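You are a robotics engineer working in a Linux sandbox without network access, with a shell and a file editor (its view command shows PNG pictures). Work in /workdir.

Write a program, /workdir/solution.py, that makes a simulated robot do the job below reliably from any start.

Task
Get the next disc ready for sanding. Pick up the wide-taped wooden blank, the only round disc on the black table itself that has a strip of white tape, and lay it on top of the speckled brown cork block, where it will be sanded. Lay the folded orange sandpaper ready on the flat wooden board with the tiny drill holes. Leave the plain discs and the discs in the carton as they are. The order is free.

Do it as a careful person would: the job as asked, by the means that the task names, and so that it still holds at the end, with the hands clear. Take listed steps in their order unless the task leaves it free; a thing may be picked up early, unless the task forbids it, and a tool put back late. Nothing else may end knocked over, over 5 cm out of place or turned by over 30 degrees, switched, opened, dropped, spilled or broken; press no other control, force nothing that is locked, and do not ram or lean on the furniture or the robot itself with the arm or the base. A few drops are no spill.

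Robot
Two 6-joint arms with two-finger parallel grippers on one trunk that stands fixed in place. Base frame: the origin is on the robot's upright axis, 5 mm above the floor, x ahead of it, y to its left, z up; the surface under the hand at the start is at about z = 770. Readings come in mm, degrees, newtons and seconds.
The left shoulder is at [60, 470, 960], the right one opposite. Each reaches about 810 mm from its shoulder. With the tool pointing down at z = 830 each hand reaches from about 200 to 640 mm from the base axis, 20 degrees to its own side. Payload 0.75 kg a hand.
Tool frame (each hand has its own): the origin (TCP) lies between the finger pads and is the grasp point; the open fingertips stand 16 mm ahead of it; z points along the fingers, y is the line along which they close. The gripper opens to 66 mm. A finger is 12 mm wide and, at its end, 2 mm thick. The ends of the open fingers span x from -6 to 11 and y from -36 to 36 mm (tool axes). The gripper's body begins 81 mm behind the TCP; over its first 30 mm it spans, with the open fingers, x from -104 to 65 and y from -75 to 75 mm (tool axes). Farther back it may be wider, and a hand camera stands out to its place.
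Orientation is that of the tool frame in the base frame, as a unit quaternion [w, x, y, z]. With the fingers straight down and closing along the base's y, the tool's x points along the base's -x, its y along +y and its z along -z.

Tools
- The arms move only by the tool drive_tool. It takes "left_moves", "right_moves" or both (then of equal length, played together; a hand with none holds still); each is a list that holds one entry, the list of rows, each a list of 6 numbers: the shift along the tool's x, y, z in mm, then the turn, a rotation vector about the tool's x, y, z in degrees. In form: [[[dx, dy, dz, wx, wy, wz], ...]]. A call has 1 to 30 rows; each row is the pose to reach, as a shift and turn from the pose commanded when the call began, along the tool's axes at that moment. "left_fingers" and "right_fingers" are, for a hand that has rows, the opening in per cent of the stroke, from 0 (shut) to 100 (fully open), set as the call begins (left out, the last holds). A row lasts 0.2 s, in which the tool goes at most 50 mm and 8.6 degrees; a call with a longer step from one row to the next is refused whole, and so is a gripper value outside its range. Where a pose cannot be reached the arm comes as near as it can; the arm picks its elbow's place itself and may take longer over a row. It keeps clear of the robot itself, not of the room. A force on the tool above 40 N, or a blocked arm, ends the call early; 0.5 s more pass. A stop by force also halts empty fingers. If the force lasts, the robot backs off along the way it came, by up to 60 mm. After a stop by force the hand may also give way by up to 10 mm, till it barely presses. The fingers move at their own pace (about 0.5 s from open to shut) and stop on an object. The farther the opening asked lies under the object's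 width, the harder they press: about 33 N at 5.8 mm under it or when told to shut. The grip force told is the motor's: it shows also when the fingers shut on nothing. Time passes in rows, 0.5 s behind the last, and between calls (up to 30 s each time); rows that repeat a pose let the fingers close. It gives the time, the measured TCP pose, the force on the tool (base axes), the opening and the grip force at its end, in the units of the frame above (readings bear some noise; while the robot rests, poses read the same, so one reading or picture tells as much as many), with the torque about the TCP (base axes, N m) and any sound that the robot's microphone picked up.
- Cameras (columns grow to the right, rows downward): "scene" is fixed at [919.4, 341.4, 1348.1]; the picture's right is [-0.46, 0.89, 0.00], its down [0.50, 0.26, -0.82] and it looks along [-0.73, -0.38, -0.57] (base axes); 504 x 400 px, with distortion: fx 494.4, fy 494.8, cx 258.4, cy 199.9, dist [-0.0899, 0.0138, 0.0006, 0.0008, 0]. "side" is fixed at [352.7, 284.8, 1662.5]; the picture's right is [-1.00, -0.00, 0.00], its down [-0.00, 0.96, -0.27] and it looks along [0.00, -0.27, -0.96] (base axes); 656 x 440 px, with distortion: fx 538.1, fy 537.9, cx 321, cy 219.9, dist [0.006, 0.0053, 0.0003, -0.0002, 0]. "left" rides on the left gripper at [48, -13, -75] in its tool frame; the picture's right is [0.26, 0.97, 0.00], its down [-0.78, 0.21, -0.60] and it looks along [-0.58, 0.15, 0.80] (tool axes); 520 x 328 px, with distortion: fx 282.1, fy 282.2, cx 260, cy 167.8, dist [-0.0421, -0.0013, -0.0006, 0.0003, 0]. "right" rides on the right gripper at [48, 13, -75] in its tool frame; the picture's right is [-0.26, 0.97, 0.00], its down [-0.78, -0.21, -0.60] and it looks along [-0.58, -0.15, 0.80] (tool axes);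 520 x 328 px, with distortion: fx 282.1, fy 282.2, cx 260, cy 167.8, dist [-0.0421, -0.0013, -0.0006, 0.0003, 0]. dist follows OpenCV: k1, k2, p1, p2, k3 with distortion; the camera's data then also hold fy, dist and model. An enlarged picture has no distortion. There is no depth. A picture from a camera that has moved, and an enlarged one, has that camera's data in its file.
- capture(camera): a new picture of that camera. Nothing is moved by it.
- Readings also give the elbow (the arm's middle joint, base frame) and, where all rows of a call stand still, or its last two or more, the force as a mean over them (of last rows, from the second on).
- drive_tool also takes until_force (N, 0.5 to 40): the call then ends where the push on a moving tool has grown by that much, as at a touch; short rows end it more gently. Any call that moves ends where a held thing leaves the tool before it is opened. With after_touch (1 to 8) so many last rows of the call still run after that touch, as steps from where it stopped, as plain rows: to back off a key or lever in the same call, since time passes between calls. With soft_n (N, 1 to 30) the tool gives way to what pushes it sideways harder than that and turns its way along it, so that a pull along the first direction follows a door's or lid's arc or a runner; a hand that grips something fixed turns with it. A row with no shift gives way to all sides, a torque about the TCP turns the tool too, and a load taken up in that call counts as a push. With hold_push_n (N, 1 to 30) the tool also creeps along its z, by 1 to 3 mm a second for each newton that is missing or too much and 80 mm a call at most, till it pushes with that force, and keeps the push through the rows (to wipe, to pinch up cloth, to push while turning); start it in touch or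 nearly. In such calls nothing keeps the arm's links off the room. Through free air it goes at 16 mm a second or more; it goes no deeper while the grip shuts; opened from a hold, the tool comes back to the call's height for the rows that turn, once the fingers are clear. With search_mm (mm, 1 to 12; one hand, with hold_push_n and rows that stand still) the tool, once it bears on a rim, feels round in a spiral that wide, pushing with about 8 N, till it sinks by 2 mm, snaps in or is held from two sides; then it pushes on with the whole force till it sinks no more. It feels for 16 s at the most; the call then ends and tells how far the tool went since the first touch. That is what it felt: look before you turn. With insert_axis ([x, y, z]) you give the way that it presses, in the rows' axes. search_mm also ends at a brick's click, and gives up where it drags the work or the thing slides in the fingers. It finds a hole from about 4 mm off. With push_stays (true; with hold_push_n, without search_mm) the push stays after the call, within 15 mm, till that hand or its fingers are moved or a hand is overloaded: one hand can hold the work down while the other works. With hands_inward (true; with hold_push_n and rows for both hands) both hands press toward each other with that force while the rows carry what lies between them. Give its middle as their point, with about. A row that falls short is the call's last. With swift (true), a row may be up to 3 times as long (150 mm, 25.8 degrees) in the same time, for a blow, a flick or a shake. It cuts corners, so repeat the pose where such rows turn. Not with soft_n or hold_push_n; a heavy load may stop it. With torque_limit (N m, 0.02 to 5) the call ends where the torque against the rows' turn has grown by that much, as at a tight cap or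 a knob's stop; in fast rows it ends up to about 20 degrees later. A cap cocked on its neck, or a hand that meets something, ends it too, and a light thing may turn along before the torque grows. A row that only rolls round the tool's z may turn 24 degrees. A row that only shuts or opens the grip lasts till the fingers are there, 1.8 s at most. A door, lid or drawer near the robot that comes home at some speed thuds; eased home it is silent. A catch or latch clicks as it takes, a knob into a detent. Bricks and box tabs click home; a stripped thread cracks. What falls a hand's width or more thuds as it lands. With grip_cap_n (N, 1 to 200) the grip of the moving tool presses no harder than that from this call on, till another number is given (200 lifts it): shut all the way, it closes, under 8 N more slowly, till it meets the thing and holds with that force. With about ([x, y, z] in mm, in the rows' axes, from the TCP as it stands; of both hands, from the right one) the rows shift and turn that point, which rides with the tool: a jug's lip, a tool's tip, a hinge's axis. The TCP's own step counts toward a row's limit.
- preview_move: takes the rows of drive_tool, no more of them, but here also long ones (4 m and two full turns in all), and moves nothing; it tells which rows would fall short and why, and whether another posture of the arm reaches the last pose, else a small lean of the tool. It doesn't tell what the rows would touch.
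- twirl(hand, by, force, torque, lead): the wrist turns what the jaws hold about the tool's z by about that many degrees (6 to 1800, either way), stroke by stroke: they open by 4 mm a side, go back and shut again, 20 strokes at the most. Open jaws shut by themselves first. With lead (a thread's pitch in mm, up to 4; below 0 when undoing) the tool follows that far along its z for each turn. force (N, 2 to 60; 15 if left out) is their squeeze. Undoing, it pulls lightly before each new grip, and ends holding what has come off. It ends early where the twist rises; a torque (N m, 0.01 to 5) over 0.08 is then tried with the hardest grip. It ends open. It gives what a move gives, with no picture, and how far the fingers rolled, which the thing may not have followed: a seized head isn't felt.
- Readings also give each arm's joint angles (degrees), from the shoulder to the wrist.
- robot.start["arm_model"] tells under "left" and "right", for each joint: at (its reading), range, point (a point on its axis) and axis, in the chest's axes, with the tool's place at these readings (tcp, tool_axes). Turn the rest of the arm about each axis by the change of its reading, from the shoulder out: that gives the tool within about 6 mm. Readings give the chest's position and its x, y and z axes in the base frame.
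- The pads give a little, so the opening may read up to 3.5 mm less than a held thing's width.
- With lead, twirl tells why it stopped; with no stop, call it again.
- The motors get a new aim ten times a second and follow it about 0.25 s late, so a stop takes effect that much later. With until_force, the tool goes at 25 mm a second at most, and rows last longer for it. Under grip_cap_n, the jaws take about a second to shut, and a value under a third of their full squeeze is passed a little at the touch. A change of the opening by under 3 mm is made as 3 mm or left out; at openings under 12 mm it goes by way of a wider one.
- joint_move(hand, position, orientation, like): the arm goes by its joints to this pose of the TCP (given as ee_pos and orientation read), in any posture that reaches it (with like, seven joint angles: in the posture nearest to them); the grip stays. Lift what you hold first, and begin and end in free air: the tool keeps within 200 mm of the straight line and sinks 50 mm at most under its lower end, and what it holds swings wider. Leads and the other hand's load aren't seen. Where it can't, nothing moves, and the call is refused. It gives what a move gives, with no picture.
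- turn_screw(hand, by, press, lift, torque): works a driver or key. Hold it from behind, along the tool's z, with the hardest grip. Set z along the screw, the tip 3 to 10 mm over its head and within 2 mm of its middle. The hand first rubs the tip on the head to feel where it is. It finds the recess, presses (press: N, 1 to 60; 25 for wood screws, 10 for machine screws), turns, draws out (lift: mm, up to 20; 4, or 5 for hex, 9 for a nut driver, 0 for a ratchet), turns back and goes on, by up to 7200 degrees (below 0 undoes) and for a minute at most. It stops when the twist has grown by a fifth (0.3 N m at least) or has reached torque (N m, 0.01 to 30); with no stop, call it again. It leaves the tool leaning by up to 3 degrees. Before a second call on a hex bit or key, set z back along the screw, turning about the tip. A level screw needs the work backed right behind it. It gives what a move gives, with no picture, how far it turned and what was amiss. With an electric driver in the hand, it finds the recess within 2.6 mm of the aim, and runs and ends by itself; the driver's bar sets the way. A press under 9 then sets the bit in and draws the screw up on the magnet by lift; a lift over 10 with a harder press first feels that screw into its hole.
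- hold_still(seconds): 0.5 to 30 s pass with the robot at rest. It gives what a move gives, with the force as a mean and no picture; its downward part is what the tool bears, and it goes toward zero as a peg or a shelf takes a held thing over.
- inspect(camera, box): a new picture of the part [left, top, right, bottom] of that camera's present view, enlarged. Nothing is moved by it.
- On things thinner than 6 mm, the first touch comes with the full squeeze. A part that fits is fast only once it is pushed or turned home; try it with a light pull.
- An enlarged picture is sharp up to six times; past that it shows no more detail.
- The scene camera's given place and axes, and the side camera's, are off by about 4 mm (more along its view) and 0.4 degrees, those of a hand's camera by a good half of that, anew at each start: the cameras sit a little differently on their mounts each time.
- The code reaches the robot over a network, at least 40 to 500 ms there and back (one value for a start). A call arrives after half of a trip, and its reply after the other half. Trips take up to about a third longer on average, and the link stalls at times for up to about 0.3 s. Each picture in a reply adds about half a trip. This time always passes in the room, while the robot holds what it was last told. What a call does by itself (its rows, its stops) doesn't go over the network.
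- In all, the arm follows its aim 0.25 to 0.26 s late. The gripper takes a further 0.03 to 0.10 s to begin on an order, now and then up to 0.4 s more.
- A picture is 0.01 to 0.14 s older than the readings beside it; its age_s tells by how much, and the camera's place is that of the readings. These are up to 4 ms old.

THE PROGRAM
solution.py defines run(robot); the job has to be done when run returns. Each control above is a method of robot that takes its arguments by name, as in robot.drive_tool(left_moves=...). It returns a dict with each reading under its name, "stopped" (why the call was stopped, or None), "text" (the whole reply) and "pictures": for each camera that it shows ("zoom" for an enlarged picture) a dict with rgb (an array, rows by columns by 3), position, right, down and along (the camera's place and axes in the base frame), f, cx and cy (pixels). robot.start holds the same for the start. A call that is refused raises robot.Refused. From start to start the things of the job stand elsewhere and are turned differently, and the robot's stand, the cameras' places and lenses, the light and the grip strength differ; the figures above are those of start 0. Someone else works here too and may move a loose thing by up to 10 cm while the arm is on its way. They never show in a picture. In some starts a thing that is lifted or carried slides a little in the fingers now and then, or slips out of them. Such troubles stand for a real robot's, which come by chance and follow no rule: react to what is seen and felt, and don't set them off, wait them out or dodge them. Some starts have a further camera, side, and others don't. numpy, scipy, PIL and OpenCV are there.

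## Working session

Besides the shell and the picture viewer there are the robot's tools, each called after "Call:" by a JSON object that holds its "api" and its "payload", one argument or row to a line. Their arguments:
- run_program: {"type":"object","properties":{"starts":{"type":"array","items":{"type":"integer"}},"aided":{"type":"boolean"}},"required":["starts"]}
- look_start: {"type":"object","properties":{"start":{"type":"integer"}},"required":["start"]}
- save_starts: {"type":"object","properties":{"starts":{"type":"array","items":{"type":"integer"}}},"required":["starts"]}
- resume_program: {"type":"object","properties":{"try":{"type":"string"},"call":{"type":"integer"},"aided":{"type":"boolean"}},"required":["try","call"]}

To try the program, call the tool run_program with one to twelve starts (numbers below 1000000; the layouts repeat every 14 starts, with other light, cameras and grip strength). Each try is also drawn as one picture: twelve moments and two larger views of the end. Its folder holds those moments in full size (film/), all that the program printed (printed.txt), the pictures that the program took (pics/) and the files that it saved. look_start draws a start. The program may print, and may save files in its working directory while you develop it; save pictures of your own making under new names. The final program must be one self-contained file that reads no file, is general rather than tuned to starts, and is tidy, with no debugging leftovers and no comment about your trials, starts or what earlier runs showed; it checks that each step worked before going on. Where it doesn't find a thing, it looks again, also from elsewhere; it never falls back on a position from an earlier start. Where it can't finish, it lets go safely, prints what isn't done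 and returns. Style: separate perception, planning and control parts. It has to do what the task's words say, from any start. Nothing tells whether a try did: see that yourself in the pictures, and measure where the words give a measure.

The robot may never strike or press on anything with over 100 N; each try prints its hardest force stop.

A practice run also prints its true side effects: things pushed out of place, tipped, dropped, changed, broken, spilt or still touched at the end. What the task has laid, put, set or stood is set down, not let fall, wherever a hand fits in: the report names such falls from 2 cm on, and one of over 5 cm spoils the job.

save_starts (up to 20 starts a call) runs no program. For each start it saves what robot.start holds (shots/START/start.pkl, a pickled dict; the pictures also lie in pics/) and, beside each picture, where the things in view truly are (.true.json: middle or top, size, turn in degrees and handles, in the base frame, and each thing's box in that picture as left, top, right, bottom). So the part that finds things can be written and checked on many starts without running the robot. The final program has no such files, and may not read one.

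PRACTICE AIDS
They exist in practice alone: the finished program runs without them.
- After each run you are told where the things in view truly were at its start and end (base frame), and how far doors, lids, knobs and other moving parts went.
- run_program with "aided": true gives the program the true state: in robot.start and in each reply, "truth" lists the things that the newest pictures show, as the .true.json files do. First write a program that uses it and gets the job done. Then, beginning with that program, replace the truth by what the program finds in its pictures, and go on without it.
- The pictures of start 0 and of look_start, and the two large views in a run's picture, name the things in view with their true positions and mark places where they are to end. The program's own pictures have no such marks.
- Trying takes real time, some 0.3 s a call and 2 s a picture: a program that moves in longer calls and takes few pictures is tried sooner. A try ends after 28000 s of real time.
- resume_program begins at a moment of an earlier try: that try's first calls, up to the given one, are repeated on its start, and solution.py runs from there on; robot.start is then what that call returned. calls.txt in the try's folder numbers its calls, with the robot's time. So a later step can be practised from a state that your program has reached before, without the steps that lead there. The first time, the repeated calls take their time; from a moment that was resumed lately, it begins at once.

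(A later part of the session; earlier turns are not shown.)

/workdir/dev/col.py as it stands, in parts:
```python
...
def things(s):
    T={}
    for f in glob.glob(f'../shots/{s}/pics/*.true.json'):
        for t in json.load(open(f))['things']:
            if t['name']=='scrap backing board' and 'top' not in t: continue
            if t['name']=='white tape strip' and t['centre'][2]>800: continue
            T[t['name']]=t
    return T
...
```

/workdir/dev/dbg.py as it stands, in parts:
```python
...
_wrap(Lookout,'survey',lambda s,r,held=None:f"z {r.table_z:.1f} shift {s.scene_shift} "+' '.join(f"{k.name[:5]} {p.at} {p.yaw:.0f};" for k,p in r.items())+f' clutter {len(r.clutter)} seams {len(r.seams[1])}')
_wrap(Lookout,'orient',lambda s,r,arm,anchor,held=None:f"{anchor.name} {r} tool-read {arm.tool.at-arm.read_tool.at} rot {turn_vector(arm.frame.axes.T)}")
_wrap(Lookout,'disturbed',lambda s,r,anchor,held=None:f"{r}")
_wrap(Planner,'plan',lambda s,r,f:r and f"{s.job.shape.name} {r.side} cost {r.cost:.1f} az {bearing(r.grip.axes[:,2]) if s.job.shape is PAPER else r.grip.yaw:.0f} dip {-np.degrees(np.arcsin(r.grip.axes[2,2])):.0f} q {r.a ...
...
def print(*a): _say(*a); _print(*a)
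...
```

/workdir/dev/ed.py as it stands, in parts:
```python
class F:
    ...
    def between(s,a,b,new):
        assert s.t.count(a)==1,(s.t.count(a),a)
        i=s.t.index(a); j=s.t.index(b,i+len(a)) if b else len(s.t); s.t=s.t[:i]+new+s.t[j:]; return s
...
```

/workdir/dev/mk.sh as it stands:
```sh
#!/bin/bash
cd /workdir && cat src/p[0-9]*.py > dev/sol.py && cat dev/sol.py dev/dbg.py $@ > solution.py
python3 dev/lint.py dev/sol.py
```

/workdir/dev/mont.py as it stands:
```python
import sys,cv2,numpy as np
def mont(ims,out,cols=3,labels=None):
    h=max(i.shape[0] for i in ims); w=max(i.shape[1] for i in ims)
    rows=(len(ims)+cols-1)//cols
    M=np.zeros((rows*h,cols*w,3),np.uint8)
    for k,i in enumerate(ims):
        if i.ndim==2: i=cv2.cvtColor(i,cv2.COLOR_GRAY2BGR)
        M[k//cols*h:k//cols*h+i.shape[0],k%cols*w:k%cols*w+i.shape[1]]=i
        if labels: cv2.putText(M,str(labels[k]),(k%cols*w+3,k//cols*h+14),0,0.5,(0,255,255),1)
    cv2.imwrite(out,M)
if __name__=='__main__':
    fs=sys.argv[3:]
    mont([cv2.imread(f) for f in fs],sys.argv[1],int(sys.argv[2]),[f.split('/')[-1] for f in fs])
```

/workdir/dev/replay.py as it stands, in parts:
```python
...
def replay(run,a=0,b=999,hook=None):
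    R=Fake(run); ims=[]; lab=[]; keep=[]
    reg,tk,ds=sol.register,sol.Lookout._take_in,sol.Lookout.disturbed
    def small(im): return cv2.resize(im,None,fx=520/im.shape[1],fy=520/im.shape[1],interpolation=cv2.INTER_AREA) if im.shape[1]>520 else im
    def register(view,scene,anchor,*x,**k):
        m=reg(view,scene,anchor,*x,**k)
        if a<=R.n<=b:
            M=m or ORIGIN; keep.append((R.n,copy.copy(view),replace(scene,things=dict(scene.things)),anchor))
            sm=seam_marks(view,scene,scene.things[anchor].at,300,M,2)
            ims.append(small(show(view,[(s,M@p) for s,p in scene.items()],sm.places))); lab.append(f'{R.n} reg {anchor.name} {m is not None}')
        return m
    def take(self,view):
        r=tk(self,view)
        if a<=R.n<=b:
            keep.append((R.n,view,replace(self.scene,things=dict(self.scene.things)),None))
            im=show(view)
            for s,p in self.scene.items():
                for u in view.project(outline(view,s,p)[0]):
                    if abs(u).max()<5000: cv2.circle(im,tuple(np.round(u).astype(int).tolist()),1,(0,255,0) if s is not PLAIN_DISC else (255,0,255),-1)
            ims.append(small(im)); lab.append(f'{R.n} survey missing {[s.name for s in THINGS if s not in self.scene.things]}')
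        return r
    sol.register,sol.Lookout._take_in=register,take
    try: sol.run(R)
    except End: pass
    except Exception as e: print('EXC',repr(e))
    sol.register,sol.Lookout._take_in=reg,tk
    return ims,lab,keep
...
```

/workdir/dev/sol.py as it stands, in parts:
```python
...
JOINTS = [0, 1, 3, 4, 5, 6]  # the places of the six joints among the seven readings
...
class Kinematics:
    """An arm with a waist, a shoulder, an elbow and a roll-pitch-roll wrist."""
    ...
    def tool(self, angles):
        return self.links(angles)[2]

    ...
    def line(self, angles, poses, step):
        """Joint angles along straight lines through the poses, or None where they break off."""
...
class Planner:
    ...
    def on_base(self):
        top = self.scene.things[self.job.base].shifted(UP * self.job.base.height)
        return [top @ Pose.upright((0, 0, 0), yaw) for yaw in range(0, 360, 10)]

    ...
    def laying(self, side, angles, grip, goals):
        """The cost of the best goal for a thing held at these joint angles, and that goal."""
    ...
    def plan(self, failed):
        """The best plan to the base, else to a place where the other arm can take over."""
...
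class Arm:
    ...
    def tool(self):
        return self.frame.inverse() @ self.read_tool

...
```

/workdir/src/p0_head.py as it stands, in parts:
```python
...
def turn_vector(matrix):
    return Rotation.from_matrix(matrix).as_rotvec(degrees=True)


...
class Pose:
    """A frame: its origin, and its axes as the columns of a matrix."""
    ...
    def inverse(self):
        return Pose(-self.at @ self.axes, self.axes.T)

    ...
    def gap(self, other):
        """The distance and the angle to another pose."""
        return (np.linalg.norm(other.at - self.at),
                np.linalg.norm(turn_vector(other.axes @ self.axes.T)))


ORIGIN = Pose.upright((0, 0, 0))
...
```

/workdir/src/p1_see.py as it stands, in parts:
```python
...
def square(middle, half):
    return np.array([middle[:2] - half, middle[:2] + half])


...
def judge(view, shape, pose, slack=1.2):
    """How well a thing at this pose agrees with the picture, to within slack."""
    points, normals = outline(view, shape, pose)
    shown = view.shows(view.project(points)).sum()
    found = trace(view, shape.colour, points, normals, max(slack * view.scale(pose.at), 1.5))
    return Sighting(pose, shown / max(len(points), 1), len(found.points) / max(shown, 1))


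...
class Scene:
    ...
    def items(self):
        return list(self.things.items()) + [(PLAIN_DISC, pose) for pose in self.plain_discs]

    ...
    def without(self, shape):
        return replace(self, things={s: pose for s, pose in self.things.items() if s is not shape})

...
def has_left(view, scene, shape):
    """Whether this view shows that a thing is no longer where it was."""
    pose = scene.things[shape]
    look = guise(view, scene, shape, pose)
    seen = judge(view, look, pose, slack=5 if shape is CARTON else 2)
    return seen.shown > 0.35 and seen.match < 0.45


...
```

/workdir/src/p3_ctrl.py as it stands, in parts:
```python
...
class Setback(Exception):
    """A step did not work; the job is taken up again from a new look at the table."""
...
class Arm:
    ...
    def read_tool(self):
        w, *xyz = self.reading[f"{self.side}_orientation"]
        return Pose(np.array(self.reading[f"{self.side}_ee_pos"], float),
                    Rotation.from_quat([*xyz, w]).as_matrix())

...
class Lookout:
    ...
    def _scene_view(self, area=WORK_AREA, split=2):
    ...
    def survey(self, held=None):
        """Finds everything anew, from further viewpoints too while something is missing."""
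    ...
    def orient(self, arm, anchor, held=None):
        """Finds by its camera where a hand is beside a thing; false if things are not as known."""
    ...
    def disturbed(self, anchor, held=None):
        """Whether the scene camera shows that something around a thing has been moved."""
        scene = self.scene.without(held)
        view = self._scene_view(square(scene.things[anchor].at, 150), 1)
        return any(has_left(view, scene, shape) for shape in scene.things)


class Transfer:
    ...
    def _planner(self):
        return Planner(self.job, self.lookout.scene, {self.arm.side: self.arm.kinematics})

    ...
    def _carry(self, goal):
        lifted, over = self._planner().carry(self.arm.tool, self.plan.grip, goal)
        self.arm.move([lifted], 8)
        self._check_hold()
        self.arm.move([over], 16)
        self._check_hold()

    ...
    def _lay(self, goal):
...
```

```bash
cd /workdir/dev; cat > j2.py <<'E'
from dv import *
from collections import defaultdict
from scipy.optimize import minimize
E=pickle.load(open('E.pkl','rb')); G=defaultdict(list)
for s,cam,q,tp,tr,n,m in E:
    if m>.7: G[s,cam].append((q[JOINTS],tp,tr))
def err(a,b): return np.r_[b.at-a.at,turn_vector(b.axes@a.axes.T)]
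D=[]
for (s,cam),L in G.items():
    st=pickle.load(open(f'../shots/{s}/start.pkl','rb')); K=Kinematics(st,cam)
    A=[];b=[]
    for q,tp,tr in L:
        T=K.tool(q); J=np.array([err(T,K.tool(q+.01*e))/.01 for e in np.eye(6)]).T
        C=np.zeros((6,6)); C[:3,:3]=C[3:,3:]=T.axes
        Jr=J.copy(); Jr[:3]=0
        A.append(np.c_[J,C,np.eye(6),Jr]); b.append(err(tp,tr))
    D.append((np.array(A).reshape(-1,24),np.array(b).ravel()))
    if s in(9,0,11):
        print(s,cam)
        for (q,tp,tr),bb in zip(L,b): print('    ',q.round(),tp.at.round(),'base',bb,'tool',bb[:3]@tp.axes,bb[3:]@tp.axes)
idx=[0,1,2,3,4,5]+[6]*3+[7]*3+[8]*3+[9]*3+[10]*6
def nll(p):
    sd=np.exp(p); t=0
    for A,b in D:
        S=(A*sd[idx]**2)@A.T+np.diag(np.tile([sd[11]]*3+[sd[12]]*3,len(b)//6)**2)
        t+=b@np.linalg.solve(S,b)+np.linalg.slogdet(S)[1]
    return t
r=minimize(nll,np.zeros(13)); np.set_printoptions(precision=2); print(np.exp(r.x))
E
python3 j2.py
```

```text
0 left
     [57. 40. 68.  1. 66. 53.] [353.  13. 860.] base [-0.5 -3.5 -0.   1.6  0.3 -0.2] tool [ 0.3 -3.5  0.4] [-1.5  0.4  0.2]
     [ 56.  45.  60.   0.  75. -17.] [367.  19. 853.] base [-1.3 -0.3  1.  -0.3  0.2 -1.2] tool [ 0.2 -1.3 -1. ] [ 0.3 -0.2  1.2]
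     [54. 47. 58. -0. 77. -9.] [378.  28. 842.] base [ 0.5 -1.1  4.6  1.   1.9 -0.3] tool [-1.  -0.1 -4.6] [1.2 1.8 0.4]
     [  51.   36.   72.    2.   66. -100.] [387.  51. 876.] base [ 1.3  1.3  1.7 -1.5  1.2 -1.3] tool [ 1.8 -0.3 -1.8] [-0.7 -1.9  1.1]
     [55. 41. 66. -1. 69. 23.] [375.  32. 854.] base [-1.5 -2.9  3.2  1.8  0.5  0.5] tool [-0.4 -3.3 -3.2] [-1.3  1.4 -0.4]
     [ 50.  34.  78.   5.  59. -50.] [384.  55. 865.] base [ 1.2  1.   3.9 -0.5  0.6 -1.4] tool [ 0.5  1.3 -4. ] [ 0.7 -0.7  1.2]
     [57. 35. 75. -2. 61. 91.] [353.  24. 870.] base [-1.9 -0.8 -0.4  0.2 -0.2 -0.9] tool [2.  0.4 0.3] [-0.  -0.1  1. ]
0 right
     [58. 48. 52.  0. 74. 89.] [366.  23. 864.] base [ 1.8  3.4  3.5  1.5 -4.   0.2] tool [ 0.2  4.2 -3.1] [-3.3 -2.6 -0.5]
     [ 60.  50.  48.  -3.  76. 101.] [365.  32. 864.] base [ 1.1  3.8  3.   1.6 -4.5  0.5] tool [ 1.5  3.9 -2.6] [-4.2 -2.3 -0.6]
     [ 56.  36.  81.   2.  51. -11.] [358. -25. 837.] base [-3.9 12.2 -2.5 -0.9 -4.2  0.1] tool [-8.7  8.6  4.4] [ 4.1 -0.9 -1. ]
     [58. 38. 67. -0. 66. 69.] [356.  -4. 889.] base [ 1.3  2.9  2.6  1.6 -4.   0.6] tool [-0.8  3.5 -2. ] [-2.4 -3.5 -0.9]
     [58. 51. 48. -0. 78. 61.] [369.  19. 856.] base [ 1.1  5.1  0.6  1.3 -4.7  0.1] tool [-0.8  5.2 -0.3] [-1.6 -4.6 -0.3]
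     [  55.   54.   41.    1.   82. -117.] [389.  12. 860.] base [-3.   4.3 -4.3 -1.  -3.2 -2.6] tool [-3.6 -3.6  4.4] [-0.5  3.4  2.4]
     [56. 38. 74.  4. 58.  6.] [357. -13. 854.] base [-2.6 11.  -3.  -1.1 -4.6 -0.3] tool [-5.6  9.   4.8] [ 4.1 -2.3 -0.6]
     [ 28.  22. 106.  59.  26. -64.] [ 485. -163.  891.] base [-11.8  11.6  -6.9  -2.5  -3.4   0.6] tool [ 6.2 14.7  8.1] [ 2.6 -0.3 -3.3]
     [ 39.  17. 112.  44.   3. -14.] [ 465. -132.  906.] base [ 1.7 14.4 -4.3  0.2 -2.3  2.5] tool [ 1.6 10.3 11.1] [-1.8 -1.1 -2.7]
9 left
     [  51.   31.   83.    3.   59. -100.] [368.  71. 867.] base [-2.  -1.1 -4.9 -0.1  0.8  6.1] tool [-2.2 -0.7  4.9] [ 0.1  0.1 -6.2]
     [57. 29. 84.  1. 65. 30.] [320.  64. 879.] base [ 3.3 -1.7 -4.   1.3  0.6  6.9] tool [-3.6  0.1  4.1] [-1.   0.8 -6.9]
     [57. 29. 86.  2. 60. 64.] [318.  56. 869.] base [ 1.9  3.6 -7.  -0.8 -0.3  5.6] tool [-2.2  4.   6.6] [ 0.8 -0.7 -5.6]
     [58. 33. 76. -0. 71. 12.] [327.  52. 883.] base [ 2.6 -3.1 -4.5  1.4  0.   7.2] tool [-4.  -0.3  4.5] [-1.   1.  -7.2]
     [ 54.  33.  78.  -1.  68. -70.] [359.  72. 870.] base [-1.4 -1.1 -5.6 -0.2 -0.2  6.4] tool [-1.7 -0.7  5.6] [-0.2  0.1 -6.4]
     [ 54.  32.  82.   1.  62. -12.] [348.  63. 861.] base [ 1.9 -3.2 -3.9  1.4  0.6  7.3] tool [-3.4  0.5  4.1] [-0.6  1.5 -7.3]
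     [ 54.  31.  83.   3.  62. -84.] [346.  64. 868.] base [-1.6 -2.1 -5.2  0.1  0.5  6.3] tool [-2.3  0.   5.4] [ 0.1  0.2 -6.3]
     [  39.   32.  102.  105.   20. -128.] [464.  56. 858.] base [ 1.5 -3.3  1.8 -1.5  4.9  4.6] tool [-3.6  0.3  1.9] [-0.6  1.  -6.7]
9 right
     [61. 39. 68.  3. 61. 46.] [324.  27. 874.] base [ 1.5 -6.3  3.5  2.7  4.4 -1.4] tool [-0.3 -5.7 -4.6] [-3.5  3.3  2.4]
     [63. 43. 56. -3. 75. 73.] [324.  30. 893.] base [-1.4 -8.7  1.   2.8  3.9 -0.1] tool [-0.2 -8.7 -1.8] [-2.1  4.3  0.7]
     [ 55.  41.  70.   3.  56. -37.] [380.   2. 850.] base [ 2.1 -2.3  3.9  1.8  3.9 -1.8] tool [ 1.5 -2.5 -4. ] [-3.3 -1.7  2.8]
     [ 54.  49.  51.   5.  71. -73.] [391.  18. 857.] base [-1.9 -1.5  4.   2.6  3.1 -1.2] tool [-0.3  2.  -4.2] [-0.9 -3.7  1.7]
     [58. 43. 64. -3. 64. 18.] [364.   9. 852.] base [-0.  -4.5  2.2  2.1  3.5 -1.3] tool [ 2.6 -3.3 -2.6] [-3.7  1.2  1.9]
     [55. 48. 55.  7. 69.  0.] [372.  24. 852.] base [ 0.4 -1.1  4.7  1.5  3.6 -1.5] tool [ 0.  -0.4 -4.8] [-3.5  0.8  2.1]
     [56. 52. 47.  4. 75. 42.] [377.  30. 850.] base [-1.1 -2.6  3.7  1.3  3.6 -1.3] tool [ 1.5 -1.8 -4. ] [-2.   3.   1.7]
     [ 45.  15. 116. -21.  17.  47.] [ 406. -149.  871.] base [15.2 -5.1 -7.7  1.9  3.  -3.4] tool [ -7.4 -11.   11.8] [-0.4  1.5  4.6]
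     [ 48.  17. 118. -78.  14. 110.] [ 420. -141.  874.] base [ 23.3 -16.6  -4.3   3.4   3.7  -3. ] tool [-14.  -22.2  12.2] [-0.7  2.1  5.4]
11 left
     [55. 42. 64. -0. 74. 47.] [366.  33. 858.] base [-4.5 -6.3 -1.8 -0.5 -0.6 -0.6] tool [ 3.7 -6.8  1.8] [ 0.4 -0.6  0.6]
     [ 52.  39.  69.  -0.  73. -34.] [375.  61. 864.] base [-3.8 -1.7 -0.8 -1.  -0.6 -1.5] tool [-1.5 -3.9  0.8] [-0.6 -1.   1.5]
     [54. 30. 82.  1. 62. 31.] [351.  60. 880.] base [-5.5 -6.3  1.1 -0.1 -0.7 -0.6] tool [ 2.6 -8.  -0.7] [-0.1 -0.6  0.6]
     [ 58.  36.  76.  -4.  60. 104.] [352.  26. 856.] base [-3.6 -5.8 -0.1 -1.3 -0.5 -1.8] tool [ 6.6 -1.6  0.1] [1.3 0.8 1.7]
     [ 54.  37.  76.  -1.  67. -45.] [365.  64. 852.] base [-3.4 -1.7 -0.7 -0.9 -0.5 -1.5] tool [-2.2 -3.1  0.7] [-0.6 -0.9  1.5]
     [57. 41. 67. -1. 71. 34.] [348.  25. 857.] base [-5.  -6.  -1.2 -0.3 -0.5 -0.7] tool [ 2.2 -7.5  1.2] [ 0.1 -0.6  0.7]
     [ 51.  42.  64.  -0.  72. -70.] [401.  51. 858.] base [-1.9 -1.3 -1.3 -1.1 -0.6 -1.6] tool [-2.  -1.   1.3] [-1.  -0.7  1.6]
     [ 55.  44.  66. -23.  36. 118.] [467. -37. 873.] base [-4.2 -5.  -2.3 -0.2 -1.9 -1.6] tool [6.7 1.1 1.3] [1.7 0.  1.8]
     [ 46.  41.  83.  12.  11. -97.] [496.  14. 837.] base [-0.7  2.6  1.3 -0.4 -2.5 -0.6] tool [ 1.3 -0.6 -2.6] [-2.   0.5  1.5]
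11 right
     [60. 49. 44.  0. 84. 75.] [350.  24. 898.] base [-3.   6.9  1.1  1.7 -4.5 -1.5] tool [ 4.7  5.9 -0.9] [-2.8 -4.   1.3]
     [56. 34. 75.  3. 58. 50.] [356. -11. 880.] base [-2.7  9.3  1.   1.2 -3.5 -0.2] tool [1.9 9.6 0.7] [-0.9 -3.6 -0.4]
     [60. 35. 76. -5. 58. 17.] [340.  -6. 869.] base [-4.6 14.   2.2  1.3 -3.9 -0.7] tool [-7.1 13.  -0.9] [ 2.  -3.6  0.4]
     [58. 39. 68.  1. 63. 53.] [353.   4. 871.] base [-3.   9.5  0.2  1.4 -4.1 -0.2] tool [2.2 9.6 1.1] [-1.1 -4.2 -0.4]
     [58. 40. 60. -3. 74. 35.] [362.  -4. 901.] base [-2.9 11.9  0.1  0.5 -4.8 -1.7] tool [-2.1 12.1  0.4] [ 1.7 -4.6  1.5]
     [ 55.  37.  78.   1.  52. -46.] [369. -24. 840.] base [-5.9 12.7  0.7  1.  -3.6 -0.6] tool [-13.6   3.4   0.9] [ 3.8 -0.2  0.1]
     [56. 35. 75.  2. 58.  4.] [362. -19. 870.] base [-3.6 11.9  0.1  1.  -3.9 -0.6] tool [-6.7 10.3  1.7] [ 2.4 -3.2  0. ]
     [ 49.  19. 112. -84.  11. 130.] [432. -98. 895.] base [-10.4  27.2  -8.3   1.2  -1.3   1.8] tool [18.  21.9 10.4] [-2.3 -0.5 -1. ]
[0.83 1.06 0.   2.1  1.75 2.42 1.47 0.34 8.54 0.01 1.25 1.75 0.6 ]
```

```bash
cd /workdir/dev; cat >> j2.py <<'E'
print('-----')
sd=np.exp(r.x); sd[2]=.5; sd[8]=12; sd[9]=.4
R=defaultdict(list)
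for ((s,cam),L),(A,b) in zip(G.items(),D):
    A=A.reshape(-1,6,24); b=b.reshape(-1,6)
    for i,j in product(range(len(L)),repeat=2):
        if L[i][1].gap(L[j][1])[0]>120:
            P=np.diag(sd[idx]**2); S=A[i]@P@A[i].T+np.diag([sd[11]]*3+[sd[12]]*3)**2
            R['gp'].append(b[j]-A[j]@P@A[i].T@np.linalg.solve(S,b[i])); R['keep'].append(b[j]-b[i])
            R['rigid'].append(err(L[i][2]@L[i][1].inverse()@L[j][1],L[j][2])); R['none'].append(b[j])
for k,v in R.items(): v=np.array(v); print(k,len(v),np.sqrt((v**2).mean(0)),abs(v).max(0))
E
python3 j2.py | sed -n '/-----/,$p'
```

```text
-----
gp 232 [7.53 7.6  5.57 1.28 1.44 1.29] [24.86 17.95 12.05  3.99  3.76  4.92]
keep 232 [8.6  8.59 6.03 2.35 1.6  1.71] [25.18 20.31 12.36  5.39  5.19  5.07]
rigid 232 [10.85 11.08  8.85  2.35  1.58  1.73] [35.48 22.68 25.46  5.28  5.15  5.09]
none 232 [6.49 7.82 4.39 1.86 2.78 2.43] [23.32 27.2   8.26  3.61  4.88  7.19]
```

```bash
cd /workdir/dev; cat > j3.py <<'E'
from replay import *
ims=[]
for run in ['009_start0','009_start1','009_start3','009_start6','010_start6']:
    st,log=pickle.load(open(f'../runs/{run}/log.pkl','rb'))
    w={}
    for i,(n,k,r) in enumerate(log):
        if r and 'left_grip_width' in r: w=r
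        if n=='capture' and w[k['camera']+'_grip_width']<55:
            print(run,i+1,k,w[k['camera']+'_grip_width']); ims.append(r['pictures'][k['camera']]['rgb'][:,:,::-1].copy())
mont(ims,'m.png',3)
E
python3 j3.py; grep -E "plan|orient" ../runs/010_start6/trace.txt | tail -12
```

```text
010_start6 21 {'camera': 'right'} 1.3
010_start6 31 {'camera': 'right'} 1.3
010_start6 41 {'camera': 'right'} 1.3
010_start6 77 {'camera': 'right'} 1.1
010_start6 100 {'camera': 'left'} 48.4
#21 orient drilled board False tool-read [-24.1  -6.1  -8.5] rot [-1.3 -1.   4.6] (0.2s)
#31 orient drilled board False tool-read [-24.1  -5.9  -8.4] rot [-1.3 -1.   4.6] (0.2s)
#41 orient drilled board False tool-read [-24.3  -5.8  -8.5] rot [-1.3 -1.   4.6] (0.3s)
#62 plan sandpaper right cost 5.4 az -30 dip 35 q [ 54.  38.  84. 112. -53.  42.] goal [ 337.8 -112.4  794.9] 94 (1.9s)
#65 orient sandpaper True tool-read [-25.   -3.5  -1.7] rot [-3.6 -2.3  0.9] (0.4s)
#68 orient sandpaper True tool-read [-24.5  -2.9  -1.9] rot [-3.9 -2.   1. ] (0.3s)
#70 orient sandpaper True tool-read [-24.5  -2.6  -1.5] rot [-4.  -2.   0.9] (0.3s)
#77 orient drilled board True tool-read [-35.6  11.4  -2.4] rot [-0.9 -3.2  3. ] (0.2s)
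#88 plan taped disc left cost 7.8 az -90 dip 58 q [ 47.  44.  66.  28.  49. 122.] goal [437.8 191.  805.9] 1 (0.8s)
#91 orient taped disc True tool-read [-11.9   6.1   0.1] rot [-0.3  3.2  0.1] (0.2s)
#94 orient taped disc True tool-read [-12.1   6.4  -1.1] rot [-0.1  2.4 -0.1] (0.2s)
#100 orient cork block True tool-read [-12.1  -0.1   0.4] rot [-2.   2.8  0.6] (0.2s)
```

View /workdir/dev/m.png

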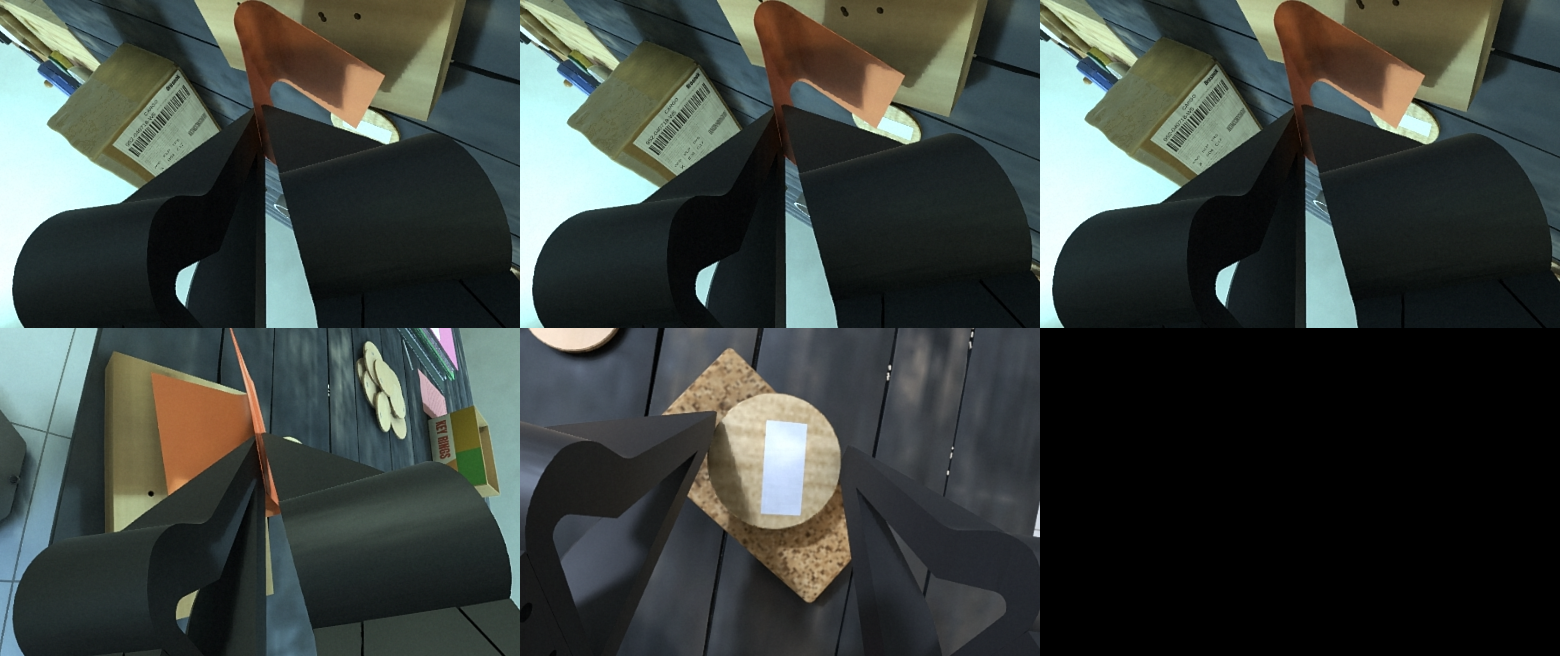

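```bash
cd /workdir; cat dev/ed.py; cat > /tmp/e.py <<'E'
from ed import F
F('p1_see.py').r('''            samples = rgb[~self.blind]
        level''','''            samples = rgb[~self.blind]
        tint = np.log((samples[:, 0] + 3) / (samples[:, 2] + 3))
        samples = samples[tint < np.percentile(tint, 8) + 0.3]
        level''').r('stray=32.0','stray=42.0').r('np.linalg.norm(values[:3]) < 45','np.linalg.norm(values[:3]) < 55').w()
f=F('p3_ctrl.py')
f.r('''        self.frame = ORIGIN  # takes a pose in the scene to the reading at which the tool is there
''','''        self.error = ORIGIN  # the shift and the turn from the tool's reading to its place in the scene
''')
f.r('''        return self.frame.inverse() @ self.read_tool
''','''        read = self.read_tool
        return Pose(read.at + self.error.at, self.error.axes @ read.axes)

    @tool.setter
    def tool(self, seen):
        read = self.read_tool
        self.error = Pose(seen.at - read.at, seen.axes @ read.axes.T)
''')
f.r('self.command, self.frame = aim, ORIGIN','self.command, self.error = aim, ORIGIN')
f.r('''        path = self.kinematics.line(self.angles, [self.frame @ pose for pose in poses], step)
''','''        readings = [Pose(pose.at - self.error.at, self.error.axes.T @ pose.axes) for pose in poses]
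        path = self.kinematics.line(self.angles, readings, step)
''')
f.r('view.pose = arm.frame.inverse() @ view.pose','view.pose = arm.tool @ arm.read_tool.inverse() @ view.pose')
f.r('arm.frame = arm.frame @ motion','arm.tool = motion.inverse() @ arm.tool')
f.between('    def disturbed(self','class Transfer','''    def watch(self, anchor, held=None):
        """Whether the scene camera shows something moved near a thing, and whether it shows that well."""
        scene = self.scene.without(held)
        pose = scene.things[anchor]
        view = self._scene_view(square(pose.at, 150), 1)
        return (any(has_left(view, scene, shape) for shape in scene.things),
                judge(view, anchor, pose).shown > 0.4)


''')
f.r('self.lookout.disturbed(job.shape):','self.lookout.watch(job.shape)[0]:')
f.between('''        for _ in range(3):
            if not lookout.disturbed''','    def _lay(','''        for _ in range(3):
            known = lookout.scene.things[job.base]
            moved, in_sight = lookout.watch(job.base, job.shape)
            if not moved and (lookout.orient(arm, job.base, job.shape) or in_sight):
                return goal
            self._carry(self.start)
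            found = lookout.survey(held=job.shape).things.get(job.base)
            planner = self._planner()
            goal = found and planner.laying(arm.side, arm.angles, self.plan.grip, planner.on_base())[1]
            if goal is None:
                break
            self._carry(goal)
            if found is known:
                lookout.orient(arm, job.base, job.shape)
                return goal
        raise Setback(f"the {job.base.name} is not where the hand can find it")

''')
f.w()
E
PYTHONPATH=dev python3 /tmp/e.py
sed -i "s/arm.frame.axes.T/arm.error.axes/; s/_wrap(Lookout,'disturbed'/_wrap(Lookout,'watch'/" dev/dbg.py; sed -i 's/sol.Lookout.disturbed/None/' dev/replay.py; dev/mk.sh; grep -n "frame\b" src/p3_ctrl.py; sed -n '/def watch/,/def _planner/p;/def _deliver/,/def _put/p' src/p3_ctrl.py
```

```text
class F:
    def __init__(s,n): s.n='/workdir/src/'+n if '/' not in n else n; s.t=open(s.n).read()
    def r(s,a,b):
        assert s.t.count(a)==1,(s.t.count(a),a); s.t=s.t.replace(a,b); return s
    def between(s,a,b,new):
        assert s.t.count(a)==1,(s.t.count(a),a)
        i=s.t.index(a); j=s.t.index(b,i+len(a)) if b else len(s.t); s.t=s.t[:i]+new+s.t[j:]; return s
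    def w(s): open(s.n,'w').write(s.t)
31:        self.load = None  # corners of the held thing in the tool frame
    def watch(self, anchor, held=None):
        """Whether the scene camera shows something moved near a thing, and whether it shows that well."""
        scene = self.scene.without(held)
        pose = scene.things[anchor]
        view = self._scene_view(square(pose.at, 150), 1)
        return (any(has_left(view, scene, shape) for shape in scene.things),
                judge(view, anchor, pose).shown > 0.4)


class Transfer:
    """Carries out one plan."""

    def __init__(self, plan, arm, lookout):
        self.plan, self.job, self.arm, self.lookout = plan, plan.job, arm, lookout
        self.start = lookout.scene.things[plan.job.shape]

    def _planner(self):
    def _deliver(self):
        """Brings the thing over its goal, following the base if that is moved, and gives the goal."""
        arm, job, lookout, goal = self.arm, self.job, self.lookout, self.plan.goal
        self._carry(goal)
        if lookout.scene.base_of(goal) is None:
            return goal
        for _ in range(3):
            known = lookout.scene.things[job.base]
            moved, in_sight = lookout.watch(job.base, job.shape)
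            if not moved and (lookout.orient(arm, job.base, job.shape) or in_sight):
                return goal
            self._carry(self.start)
            found = lookout.survey(held=job.shape).things.get(job.base)
            planner = self._planner()
            goal = found and planner.laying(arm.side, arm.angles, self.plan.grip, planner.on_base())[1]
            if goal is None:
                break
            self._carry(goal)
            if found is known:
                lookout.orient(arm, job.base, job.shape)
                return goal
        raise Setback(f"the {job.base.name} is not where the hand can find it")

    def _lay(self, goal):
        arm, job, tool = self.arm, self.job, goal @ self.plan.grip
        arm.move([tool.shifted(UP * 10)], 6)
        if job.press:
            arm.touch_down(tool, job.press / 2)
        else:
            arm.move([tool.shifted(-UP)], 4, free=False)
        arm.set_fingers(job.release)
        arm.load = None

    def _put_down(self):
```

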